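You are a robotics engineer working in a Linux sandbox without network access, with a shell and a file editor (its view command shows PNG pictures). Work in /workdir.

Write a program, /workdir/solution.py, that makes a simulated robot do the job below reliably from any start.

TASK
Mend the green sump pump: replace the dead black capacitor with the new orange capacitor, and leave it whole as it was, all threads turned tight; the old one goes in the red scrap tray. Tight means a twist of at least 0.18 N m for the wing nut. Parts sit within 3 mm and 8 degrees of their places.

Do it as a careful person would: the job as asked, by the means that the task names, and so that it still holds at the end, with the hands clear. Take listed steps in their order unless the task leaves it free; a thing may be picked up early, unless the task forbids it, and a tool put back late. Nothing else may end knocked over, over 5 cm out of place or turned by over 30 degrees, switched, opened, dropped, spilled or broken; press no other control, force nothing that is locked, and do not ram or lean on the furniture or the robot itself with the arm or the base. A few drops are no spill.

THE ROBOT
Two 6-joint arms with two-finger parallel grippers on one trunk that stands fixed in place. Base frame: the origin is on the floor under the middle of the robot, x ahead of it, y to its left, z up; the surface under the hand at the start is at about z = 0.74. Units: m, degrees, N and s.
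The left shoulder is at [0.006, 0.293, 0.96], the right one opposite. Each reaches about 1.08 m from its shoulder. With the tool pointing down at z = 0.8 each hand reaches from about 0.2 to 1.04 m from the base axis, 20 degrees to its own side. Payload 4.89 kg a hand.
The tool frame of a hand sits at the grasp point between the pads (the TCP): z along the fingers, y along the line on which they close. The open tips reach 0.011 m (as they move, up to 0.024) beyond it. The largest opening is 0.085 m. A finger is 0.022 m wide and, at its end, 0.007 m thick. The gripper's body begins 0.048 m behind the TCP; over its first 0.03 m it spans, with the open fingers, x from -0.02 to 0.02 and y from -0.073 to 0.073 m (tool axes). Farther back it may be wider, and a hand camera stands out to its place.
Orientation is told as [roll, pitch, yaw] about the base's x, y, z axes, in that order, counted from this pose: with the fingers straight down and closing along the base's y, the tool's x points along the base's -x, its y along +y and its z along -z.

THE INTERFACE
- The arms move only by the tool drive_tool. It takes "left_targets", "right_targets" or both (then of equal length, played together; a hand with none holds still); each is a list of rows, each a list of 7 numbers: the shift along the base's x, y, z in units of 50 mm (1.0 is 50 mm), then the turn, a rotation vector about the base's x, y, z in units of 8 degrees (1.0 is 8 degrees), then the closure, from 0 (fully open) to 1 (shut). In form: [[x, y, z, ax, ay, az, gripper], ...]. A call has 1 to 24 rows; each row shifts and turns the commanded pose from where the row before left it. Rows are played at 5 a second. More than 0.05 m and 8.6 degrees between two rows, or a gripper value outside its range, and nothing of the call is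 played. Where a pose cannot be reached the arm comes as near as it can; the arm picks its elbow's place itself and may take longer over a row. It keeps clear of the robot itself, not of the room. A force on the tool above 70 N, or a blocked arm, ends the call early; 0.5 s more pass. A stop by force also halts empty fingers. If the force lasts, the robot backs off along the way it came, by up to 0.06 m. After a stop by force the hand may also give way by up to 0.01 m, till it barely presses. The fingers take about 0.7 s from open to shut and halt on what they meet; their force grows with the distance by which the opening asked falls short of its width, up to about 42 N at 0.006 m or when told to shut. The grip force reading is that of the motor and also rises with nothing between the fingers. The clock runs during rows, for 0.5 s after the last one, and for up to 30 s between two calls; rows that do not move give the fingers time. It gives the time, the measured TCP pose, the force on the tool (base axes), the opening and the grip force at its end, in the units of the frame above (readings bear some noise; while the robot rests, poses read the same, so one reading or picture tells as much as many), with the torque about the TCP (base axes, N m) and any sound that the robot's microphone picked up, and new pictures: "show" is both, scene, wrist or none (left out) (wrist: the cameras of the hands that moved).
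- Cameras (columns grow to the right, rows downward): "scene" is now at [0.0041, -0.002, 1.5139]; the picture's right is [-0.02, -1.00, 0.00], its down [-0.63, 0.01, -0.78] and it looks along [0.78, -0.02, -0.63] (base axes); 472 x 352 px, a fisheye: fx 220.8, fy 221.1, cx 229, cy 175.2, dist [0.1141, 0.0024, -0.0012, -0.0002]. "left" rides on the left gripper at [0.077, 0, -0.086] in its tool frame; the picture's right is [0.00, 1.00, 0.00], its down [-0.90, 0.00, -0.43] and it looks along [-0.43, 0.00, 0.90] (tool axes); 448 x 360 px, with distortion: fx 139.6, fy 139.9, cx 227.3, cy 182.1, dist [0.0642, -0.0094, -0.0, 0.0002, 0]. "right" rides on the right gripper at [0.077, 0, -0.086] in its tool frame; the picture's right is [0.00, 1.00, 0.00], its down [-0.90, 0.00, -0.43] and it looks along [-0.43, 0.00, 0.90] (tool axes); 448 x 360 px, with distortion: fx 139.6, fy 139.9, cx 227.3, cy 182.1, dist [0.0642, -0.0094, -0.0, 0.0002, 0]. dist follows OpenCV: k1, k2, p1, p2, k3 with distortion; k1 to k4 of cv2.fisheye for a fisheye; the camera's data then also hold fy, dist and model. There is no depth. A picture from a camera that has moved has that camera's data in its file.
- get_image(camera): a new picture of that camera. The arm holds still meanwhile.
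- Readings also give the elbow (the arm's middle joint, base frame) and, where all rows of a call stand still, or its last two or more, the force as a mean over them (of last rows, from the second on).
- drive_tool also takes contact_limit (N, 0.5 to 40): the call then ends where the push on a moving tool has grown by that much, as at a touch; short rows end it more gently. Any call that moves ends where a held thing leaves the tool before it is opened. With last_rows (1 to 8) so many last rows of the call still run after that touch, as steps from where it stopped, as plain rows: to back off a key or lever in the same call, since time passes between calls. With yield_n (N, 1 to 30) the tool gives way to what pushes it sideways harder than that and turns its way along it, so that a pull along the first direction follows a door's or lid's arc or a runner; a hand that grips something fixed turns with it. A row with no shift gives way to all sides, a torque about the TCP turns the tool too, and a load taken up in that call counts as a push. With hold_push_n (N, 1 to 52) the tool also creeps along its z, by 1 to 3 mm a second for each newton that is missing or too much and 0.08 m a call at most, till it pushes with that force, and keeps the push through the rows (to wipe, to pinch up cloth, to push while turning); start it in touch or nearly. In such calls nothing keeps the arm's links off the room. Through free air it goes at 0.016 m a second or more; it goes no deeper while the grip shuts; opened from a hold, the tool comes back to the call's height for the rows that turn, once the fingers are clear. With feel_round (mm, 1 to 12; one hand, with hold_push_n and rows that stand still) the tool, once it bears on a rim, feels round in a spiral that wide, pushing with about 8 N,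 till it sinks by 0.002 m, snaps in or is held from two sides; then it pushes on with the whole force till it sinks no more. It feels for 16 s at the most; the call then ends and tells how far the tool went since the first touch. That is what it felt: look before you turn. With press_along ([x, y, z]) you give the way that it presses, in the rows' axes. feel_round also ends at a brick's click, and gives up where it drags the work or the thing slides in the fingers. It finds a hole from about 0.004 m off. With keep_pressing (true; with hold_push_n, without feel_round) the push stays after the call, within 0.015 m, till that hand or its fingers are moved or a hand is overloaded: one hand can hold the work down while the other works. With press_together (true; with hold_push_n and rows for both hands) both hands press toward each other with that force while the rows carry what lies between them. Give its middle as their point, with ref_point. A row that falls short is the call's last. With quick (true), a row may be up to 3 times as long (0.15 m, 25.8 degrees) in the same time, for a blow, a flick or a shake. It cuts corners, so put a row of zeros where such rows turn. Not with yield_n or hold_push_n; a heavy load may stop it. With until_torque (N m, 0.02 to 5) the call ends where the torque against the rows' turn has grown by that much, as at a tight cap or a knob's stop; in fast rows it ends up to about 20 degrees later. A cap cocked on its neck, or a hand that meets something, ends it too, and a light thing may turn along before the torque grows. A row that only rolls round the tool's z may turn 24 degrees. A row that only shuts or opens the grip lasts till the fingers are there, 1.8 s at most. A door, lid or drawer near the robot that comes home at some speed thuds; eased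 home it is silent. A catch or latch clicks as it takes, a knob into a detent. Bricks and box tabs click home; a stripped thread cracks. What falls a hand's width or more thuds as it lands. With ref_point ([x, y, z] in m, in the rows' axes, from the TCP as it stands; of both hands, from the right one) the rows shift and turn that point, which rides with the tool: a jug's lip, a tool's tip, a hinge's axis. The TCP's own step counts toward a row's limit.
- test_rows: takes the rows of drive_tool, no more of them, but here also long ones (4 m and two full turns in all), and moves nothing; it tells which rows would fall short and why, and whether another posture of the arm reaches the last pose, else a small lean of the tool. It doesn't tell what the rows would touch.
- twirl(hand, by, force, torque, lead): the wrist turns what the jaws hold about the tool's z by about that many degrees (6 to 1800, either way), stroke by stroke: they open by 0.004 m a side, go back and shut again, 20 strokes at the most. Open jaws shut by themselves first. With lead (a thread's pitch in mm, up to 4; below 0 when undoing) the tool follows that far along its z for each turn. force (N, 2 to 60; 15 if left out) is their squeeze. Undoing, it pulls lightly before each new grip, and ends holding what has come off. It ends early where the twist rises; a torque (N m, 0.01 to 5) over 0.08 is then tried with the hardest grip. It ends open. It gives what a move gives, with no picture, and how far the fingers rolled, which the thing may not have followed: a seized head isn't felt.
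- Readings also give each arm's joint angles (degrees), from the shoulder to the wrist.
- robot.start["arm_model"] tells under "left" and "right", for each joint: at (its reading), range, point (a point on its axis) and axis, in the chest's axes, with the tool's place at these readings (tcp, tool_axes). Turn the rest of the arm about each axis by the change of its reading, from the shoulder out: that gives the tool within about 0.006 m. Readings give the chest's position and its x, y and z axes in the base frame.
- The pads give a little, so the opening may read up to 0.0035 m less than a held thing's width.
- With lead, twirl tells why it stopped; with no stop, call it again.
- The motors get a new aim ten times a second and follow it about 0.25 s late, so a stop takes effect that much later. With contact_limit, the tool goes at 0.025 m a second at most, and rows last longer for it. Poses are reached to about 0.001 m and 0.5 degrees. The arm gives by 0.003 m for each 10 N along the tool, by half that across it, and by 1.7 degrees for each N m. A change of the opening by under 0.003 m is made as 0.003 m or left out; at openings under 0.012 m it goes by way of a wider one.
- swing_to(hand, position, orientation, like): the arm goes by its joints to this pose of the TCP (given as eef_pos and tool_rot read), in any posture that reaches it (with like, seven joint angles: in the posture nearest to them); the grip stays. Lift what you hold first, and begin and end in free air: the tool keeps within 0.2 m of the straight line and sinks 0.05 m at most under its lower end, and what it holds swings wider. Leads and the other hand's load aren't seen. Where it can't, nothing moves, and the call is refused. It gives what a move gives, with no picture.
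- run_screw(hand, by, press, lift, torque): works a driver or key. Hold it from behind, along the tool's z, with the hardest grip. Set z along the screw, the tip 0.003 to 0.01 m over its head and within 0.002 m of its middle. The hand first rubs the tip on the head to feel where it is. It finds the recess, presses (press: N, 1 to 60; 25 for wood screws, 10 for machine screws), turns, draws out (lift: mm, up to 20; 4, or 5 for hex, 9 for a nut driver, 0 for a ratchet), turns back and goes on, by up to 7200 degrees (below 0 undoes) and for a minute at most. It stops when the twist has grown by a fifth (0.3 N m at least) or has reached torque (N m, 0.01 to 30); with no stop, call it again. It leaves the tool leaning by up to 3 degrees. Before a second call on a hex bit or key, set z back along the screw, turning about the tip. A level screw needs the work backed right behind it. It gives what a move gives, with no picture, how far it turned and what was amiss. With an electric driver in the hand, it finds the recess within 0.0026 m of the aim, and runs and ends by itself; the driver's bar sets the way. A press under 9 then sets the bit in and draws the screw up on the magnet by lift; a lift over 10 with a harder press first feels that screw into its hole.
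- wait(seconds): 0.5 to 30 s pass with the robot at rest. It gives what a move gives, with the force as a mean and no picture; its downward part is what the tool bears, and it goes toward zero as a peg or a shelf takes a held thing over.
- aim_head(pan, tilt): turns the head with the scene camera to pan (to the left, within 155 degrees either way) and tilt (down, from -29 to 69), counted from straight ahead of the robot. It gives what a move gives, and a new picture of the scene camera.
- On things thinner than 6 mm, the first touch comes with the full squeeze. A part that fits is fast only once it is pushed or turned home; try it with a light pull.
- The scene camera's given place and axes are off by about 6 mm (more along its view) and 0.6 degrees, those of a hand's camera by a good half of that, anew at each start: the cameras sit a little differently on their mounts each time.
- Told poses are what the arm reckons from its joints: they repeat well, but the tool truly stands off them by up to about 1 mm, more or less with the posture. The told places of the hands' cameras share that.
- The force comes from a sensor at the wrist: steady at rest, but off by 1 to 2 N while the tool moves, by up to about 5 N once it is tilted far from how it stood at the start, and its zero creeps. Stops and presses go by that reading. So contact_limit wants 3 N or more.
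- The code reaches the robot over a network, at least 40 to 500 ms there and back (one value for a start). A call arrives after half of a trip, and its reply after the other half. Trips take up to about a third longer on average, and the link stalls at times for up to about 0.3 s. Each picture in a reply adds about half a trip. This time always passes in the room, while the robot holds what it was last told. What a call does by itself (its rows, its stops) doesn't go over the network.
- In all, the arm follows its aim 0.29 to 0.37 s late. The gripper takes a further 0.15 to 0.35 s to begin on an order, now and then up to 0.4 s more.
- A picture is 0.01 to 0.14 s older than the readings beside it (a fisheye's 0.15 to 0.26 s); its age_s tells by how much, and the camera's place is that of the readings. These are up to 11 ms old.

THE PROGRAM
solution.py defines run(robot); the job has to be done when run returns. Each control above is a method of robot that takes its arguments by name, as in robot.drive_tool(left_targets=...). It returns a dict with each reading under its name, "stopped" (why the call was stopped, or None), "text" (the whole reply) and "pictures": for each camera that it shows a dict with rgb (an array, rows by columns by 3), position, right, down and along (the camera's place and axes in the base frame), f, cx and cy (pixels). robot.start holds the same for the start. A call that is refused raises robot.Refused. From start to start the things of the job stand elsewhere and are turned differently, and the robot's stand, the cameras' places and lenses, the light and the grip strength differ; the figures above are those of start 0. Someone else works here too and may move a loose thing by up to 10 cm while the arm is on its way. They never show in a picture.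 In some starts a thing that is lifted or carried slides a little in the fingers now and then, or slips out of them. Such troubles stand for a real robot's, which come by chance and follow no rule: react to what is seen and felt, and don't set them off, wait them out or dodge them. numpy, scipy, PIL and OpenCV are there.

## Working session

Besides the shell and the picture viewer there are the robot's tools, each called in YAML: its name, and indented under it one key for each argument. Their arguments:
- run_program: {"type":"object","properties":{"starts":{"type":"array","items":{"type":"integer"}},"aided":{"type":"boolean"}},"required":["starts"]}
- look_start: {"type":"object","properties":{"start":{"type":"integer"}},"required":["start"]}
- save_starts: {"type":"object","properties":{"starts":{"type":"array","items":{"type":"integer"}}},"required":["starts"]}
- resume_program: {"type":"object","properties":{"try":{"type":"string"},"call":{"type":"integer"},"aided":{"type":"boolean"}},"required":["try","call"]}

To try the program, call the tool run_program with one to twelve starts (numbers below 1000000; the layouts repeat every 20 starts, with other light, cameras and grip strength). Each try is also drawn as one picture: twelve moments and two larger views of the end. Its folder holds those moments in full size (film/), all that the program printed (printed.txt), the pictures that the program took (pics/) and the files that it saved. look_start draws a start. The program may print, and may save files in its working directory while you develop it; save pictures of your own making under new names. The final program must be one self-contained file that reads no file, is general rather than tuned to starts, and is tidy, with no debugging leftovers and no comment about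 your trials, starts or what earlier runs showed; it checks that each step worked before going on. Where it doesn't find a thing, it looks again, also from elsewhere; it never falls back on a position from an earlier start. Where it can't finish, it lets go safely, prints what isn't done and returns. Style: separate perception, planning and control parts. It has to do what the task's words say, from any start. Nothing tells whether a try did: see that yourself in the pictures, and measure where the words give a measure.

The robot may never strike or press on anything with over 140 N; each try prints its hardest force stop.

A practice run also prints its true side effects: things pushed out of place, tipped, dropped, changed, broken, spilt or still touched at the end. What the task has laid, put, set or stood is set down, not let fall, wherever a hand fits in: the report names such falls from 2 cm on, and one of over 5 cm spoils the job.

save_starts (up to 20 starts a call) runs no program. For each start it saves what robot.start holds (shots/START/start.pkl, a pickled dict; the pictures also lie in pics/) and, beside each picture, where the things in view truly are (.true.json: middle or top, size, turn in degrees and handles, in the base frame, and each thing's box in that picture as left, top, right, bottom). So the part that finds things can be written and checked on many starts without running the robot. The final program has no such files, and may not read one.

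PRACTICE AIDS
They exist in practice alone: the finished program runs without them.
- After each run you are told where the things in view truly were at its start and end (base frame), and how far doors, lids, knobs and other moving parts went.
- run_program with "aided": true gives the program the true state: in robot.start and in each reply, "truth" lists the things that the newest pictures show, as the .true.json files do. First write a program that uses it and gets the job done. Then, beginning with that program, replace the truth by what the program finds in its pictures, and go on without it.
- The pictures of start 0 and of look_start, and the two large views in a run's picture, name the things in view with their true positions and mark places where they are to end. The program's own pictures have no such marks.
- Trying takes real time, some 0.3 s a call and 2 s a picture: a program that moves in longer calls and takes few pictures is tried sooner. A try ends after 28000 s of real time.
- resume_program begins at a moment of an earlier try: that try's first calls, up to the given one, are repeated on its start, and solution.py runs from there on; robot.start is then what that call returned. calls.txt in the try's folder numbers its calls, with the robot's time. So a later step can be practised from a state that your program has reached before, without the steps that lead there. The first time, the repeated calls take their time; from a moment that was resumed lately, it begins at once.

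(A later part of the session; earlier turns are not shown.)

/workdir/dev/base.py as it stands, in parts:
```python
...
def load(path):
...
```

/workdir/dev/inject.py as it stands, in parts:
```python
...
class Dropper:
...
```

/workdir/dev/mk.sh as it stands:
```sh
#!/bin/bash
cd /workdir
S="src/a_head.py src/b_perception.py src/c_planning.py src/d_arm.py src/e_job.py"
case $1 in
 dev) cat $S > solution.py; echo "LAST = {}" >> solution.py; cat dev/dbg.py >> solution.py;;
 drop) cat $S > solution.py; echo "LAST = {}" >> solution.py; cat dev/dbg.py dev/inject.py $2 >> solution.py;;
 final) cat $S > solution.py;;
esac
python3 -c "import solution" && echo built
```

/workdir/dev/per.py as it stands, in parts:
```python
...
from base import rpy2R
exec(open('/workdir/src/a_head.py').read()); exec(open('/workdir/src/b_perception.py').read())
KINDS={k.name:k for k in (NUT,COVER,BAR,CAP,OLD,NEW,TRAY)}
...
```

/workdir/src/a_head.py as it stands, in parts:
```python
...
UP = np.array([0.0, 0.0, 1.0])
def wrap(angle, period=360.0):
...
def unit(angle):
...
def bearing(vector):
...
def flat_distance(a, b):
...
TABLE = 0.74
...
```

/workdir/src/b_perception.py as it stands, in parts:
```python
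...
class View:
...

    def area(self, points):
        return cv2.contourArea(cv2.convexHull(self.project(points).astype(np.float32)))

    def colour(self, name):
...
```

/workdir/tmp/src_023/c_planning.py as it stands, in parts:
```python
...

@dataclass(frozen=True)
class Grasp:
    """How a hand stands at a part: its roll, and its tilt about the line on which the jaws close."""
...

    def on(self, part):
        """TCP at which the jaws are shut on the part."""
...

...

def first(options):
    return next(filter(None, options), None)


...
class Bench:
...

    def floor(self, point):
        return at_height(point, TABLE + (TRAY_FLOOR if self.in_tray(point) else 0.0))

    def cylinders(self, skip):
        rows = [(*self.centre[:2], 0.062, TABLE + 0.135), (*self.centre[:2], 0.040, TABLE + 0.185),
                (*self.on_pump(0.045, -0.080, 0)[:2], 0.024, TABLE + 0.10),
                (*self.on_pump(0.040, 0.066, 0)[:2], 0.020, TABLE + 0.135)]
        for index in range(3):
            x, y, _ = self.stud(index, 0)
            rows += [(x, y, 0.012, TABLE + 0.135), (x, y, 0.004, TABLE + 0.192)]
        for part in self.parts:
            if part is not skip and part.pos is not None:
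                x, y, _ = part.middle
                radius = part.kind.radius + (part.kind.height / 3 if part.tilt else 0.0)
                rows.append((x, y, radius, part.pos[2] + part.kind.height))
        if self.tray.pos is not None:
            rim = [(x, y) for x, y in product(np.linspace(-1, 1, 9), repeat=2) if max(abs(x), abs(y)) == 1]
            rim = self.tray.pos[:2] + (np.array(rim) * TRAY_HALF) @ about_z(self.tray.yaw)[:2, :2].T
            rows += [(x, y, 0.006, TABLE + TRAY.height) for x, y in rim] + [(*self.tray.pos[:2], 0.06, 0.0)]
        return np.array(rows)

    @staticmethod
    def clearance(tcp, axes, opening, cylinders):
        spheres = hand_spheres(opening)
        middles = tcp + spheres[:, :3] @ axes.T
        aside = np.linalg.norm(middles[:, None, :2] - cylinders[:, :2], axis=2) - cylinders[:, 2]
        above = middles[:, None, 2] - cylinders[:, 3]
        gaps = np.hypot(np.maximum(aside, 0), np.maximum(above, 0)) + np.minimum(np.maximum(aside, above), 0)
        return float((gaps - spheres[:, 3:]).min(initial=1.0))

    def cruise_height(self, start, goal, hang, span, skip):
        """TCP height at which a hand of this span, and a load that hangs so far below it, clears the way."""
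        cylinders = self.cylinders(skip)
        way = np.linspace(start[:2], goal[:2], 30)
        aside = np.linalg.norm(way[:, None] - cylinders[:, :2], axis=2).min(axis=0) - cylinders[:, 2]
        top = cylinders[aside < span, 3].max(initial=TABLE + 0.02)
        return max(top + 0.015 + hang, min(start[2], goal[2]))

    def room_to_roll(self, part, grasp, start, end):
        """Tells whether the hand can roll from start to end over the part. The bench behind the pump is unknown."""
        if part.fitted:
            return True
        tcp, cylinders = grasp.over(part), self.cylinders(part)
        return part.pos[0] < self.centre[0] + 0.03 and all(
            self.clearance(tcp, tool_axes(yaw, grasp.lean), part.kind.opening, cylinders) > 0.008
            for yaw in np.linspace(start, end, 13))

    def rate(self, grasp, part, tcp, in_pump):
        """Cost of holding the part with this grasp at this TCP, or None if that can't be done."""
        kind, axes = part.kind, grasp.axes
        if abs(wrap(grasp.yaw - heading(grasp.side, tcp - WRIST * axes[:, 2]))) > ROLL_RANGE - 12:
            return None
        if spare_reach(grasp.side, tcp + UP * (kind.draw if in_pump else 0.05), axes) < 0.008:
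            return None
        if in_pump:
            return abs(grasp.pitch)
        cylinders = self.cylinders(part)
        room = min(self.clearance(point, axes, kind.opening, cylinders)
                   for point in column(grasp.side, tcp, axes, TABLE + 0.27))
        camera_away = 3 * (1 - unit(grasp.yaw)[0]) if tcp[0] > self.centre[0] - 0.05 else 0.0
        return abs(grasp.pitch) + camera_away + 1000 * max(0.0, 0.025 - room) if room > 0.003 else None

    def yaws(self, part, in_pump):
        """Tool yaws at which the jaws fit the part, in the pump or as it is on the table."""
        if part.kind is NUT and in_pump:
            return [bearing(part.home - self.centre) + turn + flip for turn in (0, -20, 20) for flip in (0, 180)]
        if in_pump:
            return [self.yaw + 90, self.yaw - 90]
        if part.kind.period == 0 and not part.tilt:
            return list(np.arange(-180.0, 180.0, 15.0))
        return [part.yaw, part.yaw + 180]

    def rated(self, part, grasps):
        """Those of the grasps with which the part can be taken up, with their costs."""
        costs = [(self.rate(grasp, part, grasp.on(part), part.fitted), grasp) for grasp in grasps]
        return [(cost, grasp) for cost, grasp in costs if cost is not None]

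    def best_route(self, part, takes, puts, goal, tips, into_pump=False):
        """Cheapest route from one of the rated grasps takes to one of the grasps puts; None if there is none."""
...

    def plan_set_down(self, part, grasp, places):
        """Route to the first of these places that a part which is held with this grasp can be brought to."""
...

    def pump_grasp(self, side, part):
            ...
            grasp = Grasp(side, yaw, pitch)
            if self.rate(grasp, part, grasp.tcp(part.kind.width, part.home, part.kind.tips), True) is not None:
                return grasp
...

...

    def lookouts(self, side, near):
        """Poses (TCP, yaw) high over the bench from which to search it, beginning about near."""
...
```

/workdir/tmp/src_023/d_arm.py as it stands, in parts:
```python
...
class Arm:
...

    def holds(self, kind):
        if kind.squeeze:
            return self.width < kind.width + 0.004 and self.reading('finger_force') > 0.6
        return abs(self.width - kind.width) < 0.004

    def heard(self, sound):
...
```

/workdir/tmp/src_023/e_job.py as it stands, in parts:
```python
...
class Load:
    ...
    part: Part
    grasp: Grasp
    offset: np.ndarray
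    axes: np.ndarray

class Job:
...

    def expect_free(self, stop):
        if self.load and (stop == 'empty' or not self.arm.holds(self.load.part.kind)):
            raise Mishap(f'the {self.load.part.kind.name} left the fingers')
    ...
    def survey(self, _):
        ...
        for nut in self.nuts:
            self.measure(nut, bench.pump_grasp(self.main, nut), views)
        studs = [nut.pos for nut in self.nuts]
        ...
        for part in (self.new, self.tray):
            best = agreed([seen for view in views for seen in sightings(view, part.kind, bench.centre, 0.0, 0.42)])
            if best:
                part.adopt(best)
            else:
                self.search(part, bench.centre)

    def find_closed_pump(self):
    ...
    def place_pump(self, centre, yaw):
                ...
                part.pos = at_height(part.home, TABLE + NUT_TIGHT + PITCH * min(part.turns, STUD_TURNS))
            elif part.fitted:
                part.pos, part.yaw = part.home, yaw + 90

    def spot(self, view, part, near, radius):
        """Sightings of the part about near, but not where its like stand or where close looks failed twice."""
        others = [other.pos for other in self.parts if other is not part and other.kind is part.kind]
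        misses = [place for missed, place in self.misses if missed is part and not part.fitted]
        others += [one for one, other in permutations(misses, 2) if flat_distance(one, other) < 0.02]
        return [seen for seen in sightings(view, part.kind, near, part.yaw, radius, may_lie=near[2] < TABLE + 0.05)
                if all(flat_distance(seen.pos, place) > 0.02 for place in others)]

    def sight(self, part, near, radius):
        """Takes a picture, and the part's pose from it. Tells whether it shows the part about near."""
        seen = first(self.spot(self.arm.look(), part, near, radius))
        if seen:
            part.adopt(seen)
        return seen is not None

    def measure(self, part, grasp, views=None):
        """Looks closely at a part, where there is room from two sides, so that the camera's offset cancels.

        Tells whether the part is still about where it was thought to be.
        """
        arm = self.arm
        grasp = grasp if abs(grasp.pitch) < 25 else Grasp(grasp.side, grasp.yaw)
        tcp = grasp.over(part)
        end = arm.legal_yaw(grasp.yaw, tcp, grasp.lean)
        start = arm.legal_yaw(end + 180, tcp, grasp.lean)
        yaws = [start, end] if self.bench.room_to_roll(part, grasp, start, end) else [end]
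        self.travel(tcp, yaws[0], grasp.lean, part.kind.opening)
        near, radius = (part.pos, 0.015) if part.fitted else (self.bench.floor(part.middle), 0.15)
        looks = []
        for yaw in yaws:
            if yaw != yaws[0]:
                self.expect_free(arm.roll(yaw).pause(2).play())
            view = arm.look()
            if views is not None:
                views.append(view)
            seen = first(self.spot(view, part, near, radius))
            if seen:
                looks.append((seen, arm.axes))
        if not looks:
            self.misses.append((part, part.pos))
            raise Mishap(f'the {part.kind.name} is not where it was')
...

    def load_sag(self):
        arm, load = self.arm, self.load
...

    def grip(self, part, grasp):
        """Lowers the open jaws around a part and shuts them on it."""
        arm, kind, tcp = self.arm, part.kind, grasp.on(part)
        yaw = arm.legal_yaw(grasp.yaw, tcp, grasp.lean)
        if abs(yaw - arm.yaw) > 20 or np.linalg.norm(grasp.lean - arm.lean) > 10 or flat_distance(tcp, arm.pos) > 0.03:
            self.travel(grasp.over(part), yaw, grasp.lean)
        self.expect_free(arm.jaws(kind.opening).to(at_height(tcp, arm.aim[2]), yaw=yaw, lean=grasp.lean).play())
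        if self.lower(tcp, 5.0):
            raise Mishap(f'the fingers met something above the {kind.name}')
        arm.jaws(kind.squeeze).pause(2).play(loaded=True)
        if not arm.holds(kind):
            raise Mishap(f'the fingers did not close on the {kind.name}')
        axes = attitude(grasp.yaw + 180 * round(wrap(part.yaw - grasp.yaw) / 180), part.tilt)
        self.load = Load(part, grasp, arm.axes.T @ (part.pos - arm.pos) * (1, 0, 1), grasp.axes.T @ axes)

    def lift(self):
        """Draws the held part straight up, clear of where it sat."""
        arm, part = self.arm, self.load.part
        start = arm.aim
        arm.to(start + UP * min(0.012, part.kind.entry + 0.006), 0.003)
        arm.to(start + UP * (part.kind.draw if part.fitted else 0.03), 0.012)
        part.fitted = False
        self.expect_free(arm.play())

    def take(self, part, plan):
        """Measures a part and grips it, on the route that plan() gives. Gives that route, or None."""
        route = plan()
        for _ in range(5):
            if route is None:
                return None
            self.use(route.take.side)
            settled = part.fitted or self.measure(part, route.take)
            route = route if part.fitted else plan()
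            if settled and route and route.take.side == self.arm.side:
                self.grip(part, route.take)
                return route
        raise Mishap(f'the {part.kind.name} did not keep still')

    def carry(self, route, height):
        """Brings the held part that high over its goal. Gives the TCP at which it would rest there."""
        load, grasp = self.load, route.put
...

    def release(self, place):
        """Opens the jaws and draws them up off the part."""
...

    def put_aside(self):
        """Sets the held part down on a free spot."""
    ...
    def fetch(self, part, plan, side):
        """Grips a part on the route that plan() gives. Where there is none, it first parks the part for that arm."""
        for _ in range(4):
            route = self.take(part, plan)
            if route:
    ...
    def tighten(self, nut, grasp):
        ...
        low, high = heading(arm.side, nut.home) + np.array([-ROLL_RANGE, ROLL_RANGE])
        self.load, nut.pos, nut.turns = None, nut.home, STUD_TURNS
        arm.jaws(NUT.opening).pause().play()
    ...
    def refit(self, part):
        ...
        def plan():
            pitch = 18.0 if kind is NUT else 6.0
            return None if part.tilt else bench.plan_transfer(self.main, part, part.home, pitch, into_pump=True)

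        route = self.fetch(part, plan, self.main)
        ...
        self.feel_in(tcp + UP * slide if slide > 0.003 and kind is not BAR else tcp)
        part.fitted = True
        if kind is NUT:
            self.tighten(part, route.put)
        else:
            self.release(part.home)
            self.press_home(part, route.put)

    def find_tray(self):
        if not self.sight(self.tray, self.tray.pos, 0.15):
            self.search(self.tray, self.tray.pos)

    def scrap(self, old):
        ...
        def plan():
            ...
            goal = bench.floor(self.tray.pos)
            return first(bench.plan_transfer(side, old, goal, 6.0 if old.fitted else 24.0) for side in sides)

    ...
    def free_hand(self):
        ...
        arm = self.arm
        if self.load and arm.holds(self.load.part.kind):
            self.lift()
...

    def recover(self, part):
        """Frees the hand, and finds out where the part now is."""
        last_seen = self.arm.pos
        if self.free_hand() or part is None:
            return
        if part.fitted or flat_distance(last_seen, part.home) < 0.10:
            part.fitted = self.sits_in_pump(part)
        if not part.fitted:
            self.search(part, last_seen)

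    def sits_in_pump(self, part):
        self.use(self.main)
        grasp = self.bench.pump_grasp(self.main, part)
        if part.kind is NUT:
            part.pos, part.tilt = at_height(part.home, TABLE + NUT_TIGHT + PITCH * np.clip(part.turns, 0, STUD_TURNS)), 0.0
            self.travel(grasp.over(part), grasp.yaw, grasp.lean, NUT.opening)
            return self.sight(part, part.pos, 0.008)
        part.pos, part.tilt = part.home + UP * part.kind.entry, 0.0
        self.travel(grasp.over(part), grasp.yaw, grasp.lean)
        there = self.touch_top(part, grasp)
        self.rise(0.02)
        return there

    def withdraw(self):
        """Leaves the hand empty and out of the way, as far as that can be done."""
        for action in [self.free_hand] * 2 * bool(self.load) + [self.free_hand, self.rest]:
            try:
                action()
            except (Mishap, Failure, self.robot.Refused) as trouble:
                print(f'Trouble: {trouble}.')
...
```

View /workdir/tmp/m1.png

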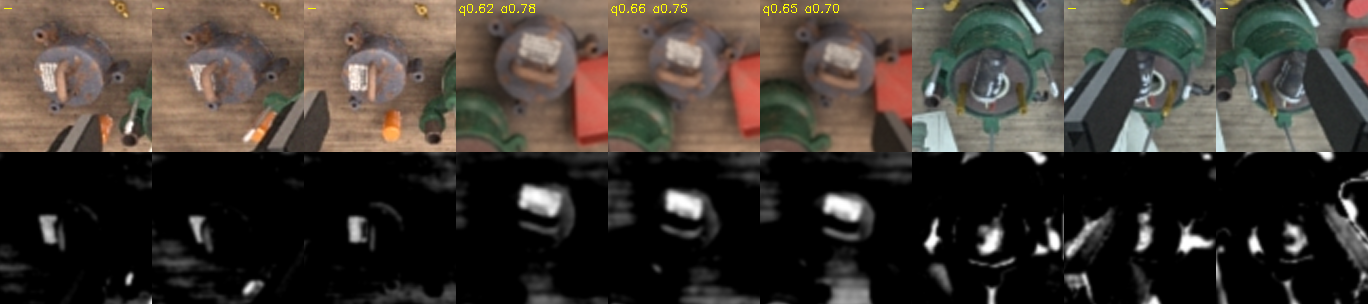

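```bash
cd /workdir && python3 - <<'E'
p='/workdir/src/b_perception.py'; s=open(p).read()
s=s.replace('''    def area(self, points):
        return cv2.contourArea(cv2.convexHull(self.project(points).astype(np.float32)))
''','''    def outline(self, points):
        return cv2.convexHull(self.project(points).astype(np.float32))

    def area(self, points):
        return cv2.contourArea(self.outline(points))

    def hides(self, points, point):
        """Tells whether a thing with these corners covers that point in the picture."""
        return cv2.pointPolygonTest(self.outline(points), self.project(point).tolist(), False) > 0
''')
open(p,'w').write(s)

p='/workdir/src/c_planning.py'; s=open(p).read()
a=s.index("    def on(self, part):"); b=s.index("@dataclass(frozen=True)\nclass Route")
s=s[:a]+'''    def snug(self, part):
        """Tells whether the pads meet the part where they should; if not, they catch it as it comes."""
        return not part.period or abs(wrap(self.yaw - part.yaw, 180)) < 1 or part.fitted

    def opening(self, part):
        if self.snug(part):
            return part.kind.opening
        return max(part.kind.opening, np.ptp(corners(part.kind) @ part.axes.T @ self.axes[:, 1]) + 0.018)

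    def on(self, part):
        """TCP at which the jaws are shut on the part."""
        kind, lowest = part.kind, 0.0012 + self.corner
        if not part.tilt:
            return self.tcp(kind.width if self.snug(part) else 0.015, part.pos, max(kind.tips, lowest))
        spot = part.point(LYING[kind][part.tilt].along) if self.snug(part) else part.middle
        floor = part.base[2]
        return self.tcp(min(kind.width, 0.03), at_height(spot, floor), max(spot[2] - floor - 0.008, lowest))

    def over(self, part):
        """TCP from which the hand looks at the part."""
        tcp = self.tcp(part.kind.width, at_height(part.middle, part.top), 0.02 + self.corner)
        return within_reach(self.side, tcp, self.axes)


'''+s[b:]
a=s.index("    def floor(self, point):"); b=s.index("    @staticmethod\n    def clearance")
s=s[:a]+'''    def floor(self, point):
        return at_height(point, TABLE + (TRAY_FLOOR if self.in_tray(point) else 0.0))

    def landings(self, part):
        """Where a part may have come to lie: on the table, the cover or the open pump, as (middle, radius)."""
        cover = next(other for other in self.parts if other.kind is COVER)
        places = [(self.centre + (*WORK_AREA.mean(axis=0), 0.0), 0.55)]
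        if part.kind is not TRAY and part is not cover:
            places.append((cover.pos + UP * LID, 0.08))
        if part.kind is not TRAY and not cover.fitted:
            places.append((self.centre + UP * (DECK + 0.02), 0.08))
        return places

    def admits(self, view, seen, part):
        """Tells whether a sighting can be of this part: it is in the work area, and not of some other thing."""
        others = [other for other in self.parts if other is not part and other.pos is not None]
        if seen.aloft:
            return all(np.linalg.norm(seen.pos - other.pos) > 0.025 for other in others if other.kind is part.kind)
        things = [self.centre + ring(0.058, 0.0, DECK)]
        if part.kind not in (COVER, TRAY):
            things += [other.pos + corners(other.kind) @ other.axes.T for other in others]
        offset = (seen.middle - self.centre)[:2]
        return bool(np.all((offset > WORK_AREA[0]) & (offset < WORK_AREA[1]))) and not any(
            view.hides(points, seen.base) for points in things)

    def cylinders(self, skip):
        """The pump with its pipe, cord, posts and studs, the next job's things, the parts and the tray's rim."""
        rows = [(*self.on_pump(x, y, 0)[:2], radius, TABLE + top) for x, y, radius, top in (
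            (0.0, 0.0, 0.062, DECK), (0.045, -0.080, 0.024, 0.10), (0.040, 0.066, 0.020, DECK),
            (0.0, 0.033, 0.004, 0.187), (0.0, -0.033, 0.004, 0.187), (0.0, WORK_AREA[1, 1] + 0.27, 0.25, 0.14))]
        for index in range(3):
            x, y, _ = self.stud(index, 0)
            rows += [(x, y, 0.012, TABLE + DECK), (x, y, 0.004, TABLE + 0.192)]
        for part in self.parts:
            if part is skip or part.pos is None:
                continue
            if part.kind is COVER:
                rows += [(*(part.pos + along * unit(part.yaw))[:2], 0.012, part.top) for along in (-0.022, 0, 0.022)]
            radius = part.kind.radius + (part.kind.height / 3 if part.tilt % 180 else 0.0)
            rows.append((*part.middle[:2], radius, part.pos[2] + LID if part.kind is COVER else part.top))
        if self.tray.pos is not None:
            rim = [(x, y) for x, y in product(np.linspace(-1, 1, 9), repeat=2) if max(abs(x), abs(y)) == 1]
            rim = self.tray.pos[:2] + (np.array(rim) * TRAY_HALF) @ about_z(self.tray.yaw)[:2, :2].T
            rows += [(x, y, 0.006, TABLE + TRAY.height) for x, y in rim] + [(*self.tray.pos[:2], 0.06, 0.0)]
        return np.array(rows)

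'''+s[b:]
a=s.index("    def room_to_roll("); b=s.index("    def plan_set_down(")
s=s[:a]+'''    def room_to_roll(self, part, grasp, start, end):
        """Tells whether the hand can roll from start to end over the part. The leaflet stands behind the pump."""
        if part.fitted:
            return True
        tcp, cylinders = grasp.over(part), self.cylinders(part)
        return (part.aloft or part.pos[0] < self.centre[0] + 0.03) and all(
            self.clearance(tcp, tool_axes(yaw, grasp.lean), part.kind.opening, cylinders) > 0.008
            for yaw in np.linspace(start, end, 13))

    def rate(self, grasp, part, tcp, floor, opening):
        """Cost of this grasp at this TCP, over a floor of this height or else in the pump. None if it can't be done."""
        axes = grasp.axes
        if abs(wrap(grasp.yaw - heading(grasp.side, tcp - WRIST * axes[:, 2]))) > ROLL_RANGE - 12:
            return None
        if spare_reach(grasp.side, tcp + UP * (0.05 if floor else part.kind.draw), axes) < 0.008:
            return None
        if not floor:
            return abs(grasp.pitch)
        cylinders = self.cylinders(part)
        cylinders = cylinders[cylinders[:, 3] > floor + (0.012 if floor > TABLE + 0.03 else 0.0)]
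        room = min(self.clearance(point, axes, opening, cylinders)
                   for point in column(grasp.side, tcp, axes, TABLE + 0.27))
        if room < 0.003 or tcp[0] - WRIST * axes[0, 2] > self.centre[0] + WORK_AREA[1, 0] + 0.04:
            return None
        camera_away = 3 * (1 - unit(grasp.yaw)[0]) if tcp[0] > self.centre[0] - 0.05 else 0.0
        return abs(grasp.pitch) + camera_away + 1000 * max(0.0, 0.025 - room)

    def yaws(self, part, in_pump):
        """Tool yaws at which the jaws fit the part, in the pump or as it is on the table."""
        if part.kind is NUT and in_pump:
            return [bearing(part.home - self.centre) + turn + flip for turn in (0, -20, 20) for flip in (0, 180)]
        if in_pump:
            return [self.yaw + 90, self.yaw - 90]
        return [part.yaw, part.yaw + 180] if part.period else list(np.arange(-180.0, 180.0, 15.0))

    def rated(self, part, grasps):
        """Those of the grasps with which the part can be taken up, with their costs."""
        floor = None if part.fitted else part.base[2]
        costs = [(self.rate(grasp, part, grasp.on(part), floor, grasp.opening(part)), grasp)
                 for grasp in grasps if grasp.opening(part) <= FULL_OPENING]
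        return [(cost, grasp) for cost, grasp in costs if cost is not None]

    def best_route(self, part, takes, puts, goal, tips, facing=(0.0, 180.0)):
        """Cheapest route from one of the rated grasps takes to one of the grasps puts; None if there is none.

        The part has to end with the yaw that facing gives, within the margin that it gives.
        """
        routes = []
        floor = None if goal is part.home else goal[2]
        for put in puts if takes else ():
            tcp = put.tcp(part.kind.width, goal, max(tips, put.corner))
            put_cost = self.rate(put, part, tcp, floor, part.kind.opening)
            for take_cost, take in takes if put_cost is not None else ():
                turn = wrap(put.yaw - take.yaw)
                if abs(wrap(part.yaw + turn - facing[0])) <= facing[1]:
                    cost = take_cost + put_cost + abs(turn) / 200 + abs(wrap(take.yaw)) / 2000
                    routes.append(Route(take, put, goal, cost))
        return min(routes, key=lambda route: route.cost, default=None)

    def plan_transfer(self, side, part, goal, pitches, snug=True):
        """Route on which the part keeps its tilt, with the hand as upright as can be."""
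        best, facing = None, (0.0, 180.0)
        take_yaws = self.yaws(part, part.fitted) if snug else part.yaw + np.arange(0.0, 360.0, 15.0)
        put_yaws = self.yaws(part, True) if goal is part.home else take_yaws[0] + np.arange(0.0, 360.0, 15.0)
        if part.kind is COVER and goal is part.home:
            facing = (self.yaw + 90, 90.0)
        elif part.tilt and part.period and part.kind is not OLD and snug:
            facing = (bearing(goal - self.centre), 30.0)
        for pitch in sorted(pitches, key=abs):
            if best and best.cost <= 2 * abs(pitch):
                break
            takes = self.rated(part, [Grasp(side, yaw, pitch) for yaw in take_yaws])
            puts = [Grasp(side, yaw, pitch) for yaw in put_yaws]
            route = self.best_route(part, takes, puts, goal, 0.0 if part.tilt else part.kind.tips, facing)
            if route and (best is None or route.cost < best.cost):
                best = route
        return best

    def plan_righting(self, side, part, goal):
        """Route on which a part that has tipped over is turned toward upright."""
        lying = LYING[part.kind][part.tilt] if part.tilt else None
        if not lying or not lying.pitches or part.aloft:
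            return None
        yaws = [part.yaw + 180] if part.tilt % 180 else self.yaws(part, False)
        takes = self.rated(part, [Grasp(side, yaw, lying.pitches[0]) for yaw in yaws])
        turns = [sign * turn for turn in (90, 70, 110, 50, 130) for sign in (1, -1)]
        puts = [Grasp(side, heading(side, goal) + turn, lying.pitches[1]) for turn in turns]
        return self.best_route(part, takes, puts, goal, 0.0)

    def plan_parking(self, part, sides, next_side):
        """Route by which one of these arms brings the part to where the next one can take it.

        Best is a route that rights it. For a part in a tight corner, any grip with a leaning hand will do.
        """
        options = [(side, place) for side in sides for place in self.parking_places(part, {side, next_side})]
        route = (first(self.plan_righting(side, part, place) for side, place in options)
                 or first(self.plan_transfer(side, part, place, up_to(12 if part.fitted else 24))
                          for side, place in options))
        if route or part.fitted:
            return route
        return first(self.plan_transfer(side, part, place, STEEP, snug=part.kind in (CAP, COVER))
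                     for side, place in options)

'''+s[b:]
s=s.replace('''            if self.rate(grasp, part, grasp.tcp(part.kind.width, part.home, part.kind.tips), True) is not None:''','''            if self.rate(grasp, part, grasp.tcp(part.kind.width, part.home, part.kind.tips), None, 0.0) is not None:''')
s=s.replace('''def first(options):''','''def up_to(pitch):
    return np.arange(-pitch, pitch + 0.1, 1.5)


def first(options):''')
s=s.replace('''@dataclass(frozen=True)
class Grasp:''','''STEEP = (0, 10, -10, 20, -20, 28, -30, 35, -40, -50, -58)     # pitches; the camera is low at those above 0


@dataclass(frozen=True)
class Grasp:''')
a=s.index("    def lookouts(")
s=s[:a]+'''    def lookouts(self, side):
        """Poses (TCP, yaw) high over the bench from which to search it, beginning over the pump."""
        offsets = ((0.02, 0.05), (0.02, -0.05), (-0.10, -0.19), (-0.10, 0.19), (0.08, 0.20), (0.08, -0.20), (-0.22, 0.0))
        spots = [within_reach(side, self.centre + (x, y, 0.31), tool_axes(0.0)) for x, y in offsets]
        return [(spot, yaw) for yaw in (0.0, 150.0) for spot in spots if clear_of_other_arm(side, spot)]


'''
open(p,'w').write(s)

p='/workdir/src/d_arm.py'; s=open(p).read()
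s=s.replace('''    def holds(self, kind):
        if kind.squeeze:
            return self.width < kind.width + 0.004 and self.reading('finger_force') > 0.6
        return abs(self.width - kind.width) < 0.004
''','''    def holds(self, kind, snug):
        if kind.squeeze:
            return self.width < kind.width + 0.004 and self.reading('finger_force') > 0.6
        return abs(self.width - kind.width) < 0.004 if snug else self.width > 0.003
''')
open(p,'w').write(s)
E
python3 - <<'E'
p='/workdir/src/e_job.py'; s=open(p).read()
def rep(a,b):
    global s
    assert s.count(a)==1,(s.count(a),a)
    s=s.replace(a,b)
def between(a,b,new):
    global s
    i=s.index(a); j=s.index(b,i); s=s[:i]+new+s[j:]
s=s.lstrip('\n')
rep('''    grasp: Grasp
    offset: np.ndarray''','''    grasp: Grasp
    snug: bool
    offset: np.ndarray''')
rep('''    def expect_free(self, stop):
        if self.load and (stop == 'empty' or not self.arm.holds(self.load.part.kind)):''','''    def holding(self):
        return self.load is not None and self.arm.holds(self.load.part.kind, self.load.snug)

    def expect_free(self, stop):
        if self.load and (stop == 'empty' or not self.holding()):''')
rep('''            best = agreed([seen for view in views for seen in sightings(view, part.kind, bench.centre, 0.0, 0.42)])
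            if best:
                part.adopt(best)
            else:
                self.search(part, bench.centre)
''','''            _, best, _ = best_pair([seen for view in views for seen in self.spot(view, part, *bench.landings(part)[0])])
            if best:
                part.adopt(best)
            else:
                self.search(part)
''')
between("    def spot(self","    def load_sag(",'''    def spot(self, view, part, near, radius):
        """Sightings of the part about near. Those count for less that are where it was sought in vain."""
        found = sightings(view, part.kind, near, part.yaw, radius, may_lie=not part.fitted)
        found = [seen for seen in found if part.fitted or self.bench.admits(view, seen, part)]
        for seen, (missed, place) in product(found, self.misses):
            if missed is part and np.linalg.norm(seen.middle - place) < 0.025:
                seen.agreement -= 0.15
        return found

    def sight(self, part, near, radius):
        """Takes a picture, and the part's pose from it. Tells whether it shows the part about near."""
        seen = first(self.spot(self.arm.look(), part, near, radius))
        if seen:
            part.adopt(seen)
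        return seen is not None

    def look_closely(self, part, grasp):
        """Views of a part from just above it, with the tool's axes: from two sides where there is room."""
        arm = self.arm
        upright = grasp if abs(grasp.pitch) < 25 else Grasp(grasp.side, grasp.yaw)
        end = arm.legal_yaw(upright.yaw, upright.over(part), upright.lean)
        start = arm.legal_yaw(end + 180, upright.over(part), upright.lean)
        if not self.bench.room_to_roll(part, upright, start, end):
            self.travel(grasp.over(part), grasp.yaw, grasp.lean, grasp.opening(part))
            return [(arm.look(), arm.axes)]
        self.travel(upright.over(part), start, upright.lean, part.kind.opening)
        one = (arm.look(), arm.axes)
        self.expect_free(arm.roll(end).pause(2).play())
        return [one, (arm.look(), arm.axes)]

    def measure(self, part, looks):
        """Takes a part's pose from close views; with two, the camera's offset cancels.

        Tells whether the part lies about as it was thought to.
        """
        arm, before = self.arm, replace(part)
        near, radius = (part.base, 0.02) if part.aloft else (self.bench.floor(part.middle), 0.15)
        found = [self.spot(view, part, near, radius) for view, _ in looks]
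        if not any(found):
            raise Mishap(f'the {part.kind.name} is not where it was')
        best = max((seen[0] for seen in found if seen), key=lambda seen: seen.agreement)
        _, *pair = best_pair([seen for some in found for seen in some if flat_distance(seen.middle, best.middle) < 0.025])
        if pair[0]:
            one, other = sorted(pair, key=lambda seen: seen in found[1])
            best, offset = merged(one, looks[0][1], other, looks[1][1])
            if np.linalg.norm(arm.camera_shift - offset) < 0.009 and (part.fitted or not part.aloft and not best.tilt):
                arm.camera_shifts.append(arm.camera_shift - offset)
        part.adopt(best)
        turned = abs(wrap(part.yaw - before.yaw, part.period)) if part.period else 0.0
        return flat_distance(part.middle, before.middle) < 0.015 and part.tilt == before.tilt and turned < 25

    def search(self, part):
        """Looks the bench over from above, from one place after another, till two pictures agree on the part."""
        seen = []
        for number, (tcp, yaw) in enumerate(self.bench.lookouts(self.arm.side)):
            self.travel(tcp, yaw, opening=None if self.load else FULL_OPENING)
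            view = self.arm.look()
            for near, radius in self.bench.landings(part):
                seen += self.spot(view, part, near, radius)
            merit, best, other = best_pair(seen)
            if merit > 0.95 - 0.045 * number:
                part.adopt(triangulated(best, other) if best.aloft else best)
                return
        raise Failure(f'the {part.kind.name} was not found')

''')
rep("self.measure(nut, bench.pump_grasp(self.main, nut), views)","""looks = self.look_closely(nut, bench.pump_grasp(self.main, nut))
            self.measure(nut, looks)
            views += [view for view, _ in looks]""")
between("    def grip(self","    def carry(self",'''    def grip(self, part, grasp):
        """Lowers the open jaws around a part and shuts them on it. On the pump, they feel for what it lies on."""
        arm, kind, tcp, opening = self.arm, part.kind, grasp.on(part), grasp.opening(part)
        yaw = arm.legal_yaw(grasp.yaw, tcp, grasp.lean)
        if abs(yaw - arm.yaw) > 20 or np.linalg.norm(grasp.lean - arm.lean) > 10 or flat_distance(tcp, arm.pos) > 0.03:
            self.travel(grasp.over(part), yaw, grasp.lean, opening)
        self.expect_free(arm.jaws(opening).to(at_height(tcp, arm.aim[2]), yaw=yaw, lean=grasp.lean).play())
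        unsure = 0.008 if part.aloft and not part.fitted else 0.0
        if self.lower(tcp, 5.0, beyond=unsure):
            if arm.pos[2] > tcp[2] + unsure - 0.001:
                raise Mishap(f'the fingers met something above the {kind.name}')
            arm.to(arm.aim + UP * (fingertip_reach(kind.width) - fingertip_reach(opening) + 0.002))
        snug = grasp.snug(part) and not unsure
        arm.jaws(kind.squeeze).pause(2).play(loaded=True)
        if not arm.holds(kind, snug):
            raise Mishap(f'the fingers did not close on the {kind.name}')
        held = replace(part, yaw=grasp.yaw + 180 * round(wrap(part.yaw - grasp.yaw) / 180) if snug else part.yaw)
        offset = arm.axes.T @ (held.middle - arm.pos) * (1, 0, 1) - grasp.axes.T @ (held.middle - held.pos)
        self.load = Load(part, grasp, snug, offset, grasp.axes.T @ held.axes)

    def lift(self):
        """Draws the held part straight up, clear of where it sat."""
        arm, part = self.arm, self.load.part
        start = arm.aim
        arm.to(start + UP * min(0.012, part.kind.entry + 0.006), 0.003)
        arm.to(start + UP * (part.kind.draw if part.aloft else 0.03), 0.012)
        stop = arm.play() if self.load.snug else arm.play(contact_limit=12.0)
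        part.fitted = False
        if stop == 'touch':
            self.load = None
            raise Mishap(f'the {part.kind.name} is caught on something')
        self.expect_free(stop)

    def take(self, part, plan):
        """Measures a part and grips it, on the route that plan() gives. Gives that route, or None."""
        route = plan()
        for _ in range(5):
            if route is None:
                return None
            self.use(route.take.side)
            settled = part.fitted or self.measure(part, self.look_closely(part, route.take))
            route = route if part.fitted else plan()
            if settled and route and route.take.side == self.arm.side:
                self.grip(part, route.take)
                return route
        raise Mishap(f'the {part.kind.name} did not keep still')

''')
between("    def release(self","    def put_aside(",'''    def release(self):
        """Opens the jaws and draws them up off the part."""
        arm, load, self.load = self.arm, self.load, None
        kind = load.part.kind
        arm.jaws(max(kind.opening, arm.width + 0.015)).pause().play()
        self.rise(kind.height - kind.tips + 0.02)

    def set_down(self, route):
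        """Sets the held part down at the route's goal, and looks how it has come to rest."""
        part = self.load.part
        if route is None:
            raise Failure(f'no place was found for the {part.kind.name}')
        tcp = self.carry(route, 0.03)
        if not self.lower(tcp, 6.0 if part.kind is COVER else 3.5, beyond=0.02, careful=[0.0]):
            raise Mishap(f'the {part.kind.name} found nothing to stand on')
        part.adopt(Pose(part.kind, route.goal, bearing(self.arm.axes @ self.load.axes[:, 1]) - 90))
        self.release()
        if abs(route.put.pitch) > 25:
            self.travel(within_reach(route.put.side, route.goal + UP * 0.11, tool_axes(0.0)), route.put.yaw)
        if not self.sight(part, route.goal, 0.06):
            raise Mishap(f'the {part.kind.name} is not where it was set down')

''')
rep("for _ in range(4):\n            route = self.take(part, plan)","for _ in range(9):\n            route = self.take(part, plan)")
rep('''        elif part.fitted:
            self.park''','''        elif part.aloft:
            self.park''')
rep('''            pitch = 18.0 if kind is NUT else 6.0
            return None if part.tilt else bench.plan_transfer(self.main, part, part.home, pitch, into_pump=True)
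''','''            return None if part.tilt else bench.plan_transfer(self.main, part, part.home, up_to(18 if kind is NUT else 6))
''')
rep('''        part.fitted = True
        if kind is NUT:
            self.tighten(part, route.put)
        else:
            self.release(part.home)
''','''        part.fitted, part.pos = True, part.home
        if kind is NUT:
            self.tighten(part, route.put)
        else:
            part.yaw = bench.yaw + 90
            self.release()
''')
rep("self.load, nut.pos, nut.turns = None, nut.home, STUD_TURNS","self.load, nut.turns = None, STUD_TURNS")
rep("self.search(self.tray, self.tray.pos)","self.search(self.tray)")
rep("goal, 6.0 if old.fitted else 24.0)","goal, up_to(6 if old.fitted else 24))")
rep("if self.load and arm.holds(self.load.part.kind):","if self.holding():")
between("    def recover(self","    def withdraw(",'''    def recover(self, part):
        """Frees the hand, and finds out where the part now is."""
        slipped = self.load is not None
        if self.free_hand() or part is None:
            return
        if not slipped and not part.fitted:
            self.misses.append((part, part.middle))
        if not ((slipped or part.fitted) and self.sits_in_pump(part)):
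            part.fitted = False
            self.search(part)

    def sits_in_pump(self, part):
        """Tells whether a part is in its seat or at the mouth of it. Small ones are looked for, the others felt for."""
        arm, kind = self.use(self.main), part.kind
        grasp = self.bench.pump_grasp(self.main, part)
        part.adopt(Pose(kind, part.home + UP * kind.entry, self.bench.yaw + 90))
        part.fitted = True
        self.travel(grasp.over(part), grasp.yaw, grasp.lean, kind.opening)
        if kind not in (NUT, BAR):
            there = self.touch_top(part, grasp)
            self.rise(0.02)
            return there
        part.pos = part.home - UP * PITCH * (STUD_TURNS - np.clip(part.turns, 0, STUD_TURNS) if kind is NUT else 0.0)
        seen = first(self.spot(arm.look(), part, part.pos, 0.008))
        if seen and kind is NUT:
            part.yaw = seen.yaw
        return seen is not None and abs(wrap(seen.yaw - part.yaw, 180)) < 8

''')
open(p,'w').write(s)
E
cat > dev/one.py <<'E'
CONFIG={'seed':0}
def wanted(s,job,part,k,tags):
    s.todo=getattr(s,'todo',None) or {'n':0}
    if k>2 or s.todo['n']>=5: return False
    p={'wing nut':0.4,'cover':0.0,'clamp bar':0.25,'cushion cap':0.4,'dead capacitor':0.5,'new capacitor':0.6}[part.kind.name]
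    if part in s.todo or s.rng.random()>p: return False
    s.todo[part]=1; s.todo['n']+=1
    return True
_outer=run
def run(robot): _outer(Dropper(robot,wanted))
E
dev/mk.sh drop dev/one.py
```

```text
built
```

```bash
cd /workdir; ls; ls dev src; wc -l src/*; cat dev/mk.sh; cat dev/one.py; cat dev/inject.py; cat dev/dbg.py
```

```text
dev
pics
runs
shots
solution.py
src
start0
tab.py
tmp
dev:
acc.py
all2.sh
base.py
crops.py
dbg.py
ds.py
e1.py
inject.py
lab.py
labds.py
mk.sh
mont.py
one.py
p0.py
per.py
show.py
slides.py
stub.py
t1.py
t10.py
t11.py
t12.py
t13.py
t14.py
t15.py
t16.py
t2.py
t3.py
t4.py
t5.py
t6.py
t7.py
t8.py
t9.py
t_carry.py
xl.py

src:
a_head.py
b_perception.py
c_planning.py
d_arm.py
e_job.py
  221 src/a_head.py
  320 src/b_perception.py
  353 src/c_planning.py
  137 src/d_arm.py
  614 src/e_job.py
 1645 total
#!/bin/bash
cd /workdir
S="src/a_head.py src/b_perception.py src/c_planning.py src/d_arm.py src/e_job.py"
case $1 in
 dev) cat $S > solution.py; echo "LAST = {}" >> solution.py; cat dev/dbg.py >> solution.py;;
 drop) cat $S > solution.py; echo "LAST = {}" >> solution.py; cat dev/dbg.py dev/inject.py $2 >> solution.py;;
 final) cat $S > solution.py;;
esac
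python3 -c "import solution" && echo built
CONFIG={'seed':0}
def wanted(s,job,part,k,tags):
    s.todo=getattr(s,'todo',None) or {'n':0}
    if k>2 or s.todo['n']>=5: return False
    p={'wing nut':0.4,'cover':0.0,'clamp bar':0.25,'cushion cap':0.4,'dead capacitor':0.5,'new capacitor':0.6}[part.kind.name]
    if part in s.todo or s.rng.random()>p: return False
    s.todo[part]=1; s.todo['n']+=1
    return True
_outer=run
def run(robot): _outer(Dropper(robot,wanted))


# ---------------- dev-only: practice drops, to exercise the recovery
import zlib
def truth_of(part, truth):
    key={'wing nut':'wing nut','cover':'cover','clamp bar':'bar','cushion cap':'cushion','dead capacitor':'black','new capacitor':'orange'}[part.kind.name]
    return [t for t in truth if key in t['name']]
class Dropper:
    def __init__(s, robot, wanted):
        s._r=robot; s.start=robot.start; s.Refused=robot.Refused
        s.rng=np.random.default_rng(zlib.crc32(np.asarray(robot.start['pictures']['scene']['rgb']).tobytes())+CONFIG.get('seed',0))
        s.wanted=wanted; s.load=None; s.left=None; s.count={}
    def __getattr__(s, name): return getattr(s._r,name)
    def drive_tool(s, **kw):
        job=LAST['job']; load=job.load
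        key=[k for k in kw if k.endswith('_targets')][0]; rows=kw[key]
        tags=[]; fr=inspect.currentframe().f_back
        while fr: tags.append(fr.f_code.co_name); fr=fr.f_back
        if load is not s.load:
            s.load=load; s.left=None
            if load:
                k=s.count[load.part]=s.count.get(load.part,0)+1
                if s.wanted(s,job,load.part,k,tags): s.left=int(s.rng.integers(*CONFIG.get('rows',(0,16))))
        if load and s.left is not None and 'carry' in tags:
            moving=[i for i,r in enumerate(rows) if np.abs(r[:6]).max()>0.01]
            if s.left<len(moving) or len(rows)<24:
                k=moving[s.left%len(moving)]; s.left=None
                g=1-min(0.085,load.part.kind.width+0.014)/0.085
                rows=[r if i<k else r[:6]+[g] for i,r in enumerate((rows+[[0]*6+[g]]*4)[:min(24,k+4)])]
                res=s._r.drive_tool(**{key:rows})
                res=s._r.drive_tool(**{key:[[0]*6+[kw[key][0][6]]]*2})
                res['stopped']='stopped in row 1: the held thing left the tool'
                print('DROP',load.part.kind.name)
                return res
            s.left-=len(moving)
        return s._r.drive_tool(**kw)


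# ---------------- dev-only logging wrapper
import inspect, pickle, traceback, time
class Spy:
    def __init__(s, robot):
        s._r=robot; s.start=robot.start; s.Refused=robot.Refused; s.log=[]; s.n=0
        LAST['truth']=robot.start.get('truth',[])
    def __getattr__(s, name):
        f=getattr(s._r,name)
        def call(**kw):
            tags=[]; fr=inspect.currentframe().f_back; part=None
            while fr and fr.f_code.co_name not in ('run','_run'):
                tags.append(fr.f_code.co_name); p=fr.f_locals.get('part') or fr.f_locals.get('nut') or fr.f_locals.get('old')
                if part is None and isinstance(p,Part): part=(p.kind.name,None if p.pos is None else p.pos.copy(),p.yaw,p.fitted,p.tilt)
                fr=fr.f_back
            s.n+=1
            res=f(**kw)
            LAST['truth']=res.get('truth',[])
            e={k:v for k,v in res.items() if k!='pictures'}
            e['pics']={c:{k:v for k,v in p.items() if k!='rgb'} for c,p in (res.get('pictures') or {}).items()}
            e.update(n=s.n,fn=name,kw=kw,tags=tags[::-1],part=part)
            job=LAST.get('job')
            if job and job.load: e['load']=(job.load.part.kind.name,job.load.offset.copy())
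            s.log.append(e)
            return res
        return call
_print=print
def print(*a): _print(*a, f"[n{LAST['spy'].n}]" if 'spy' in LAST else '')
_run=run
_init=Job.__init__
def _spy_init(self,robot):
    _init(self,robot); LAST['job']=self
Job.__init__=_spy_init
def run(robot):
    spy=LAST['spy']=Spy(robot); t0=time.process_time()
    try: _run(spy)
    except Exception: traceback.print_exc()
    finally:
        pickle.dump(spy.log,open('log.pkl','wb'))
        print('calls',spy.n,'t',max(e.get('t',0) for e in spy.log),'cpu',round(time.process_time()-t0,1))
```

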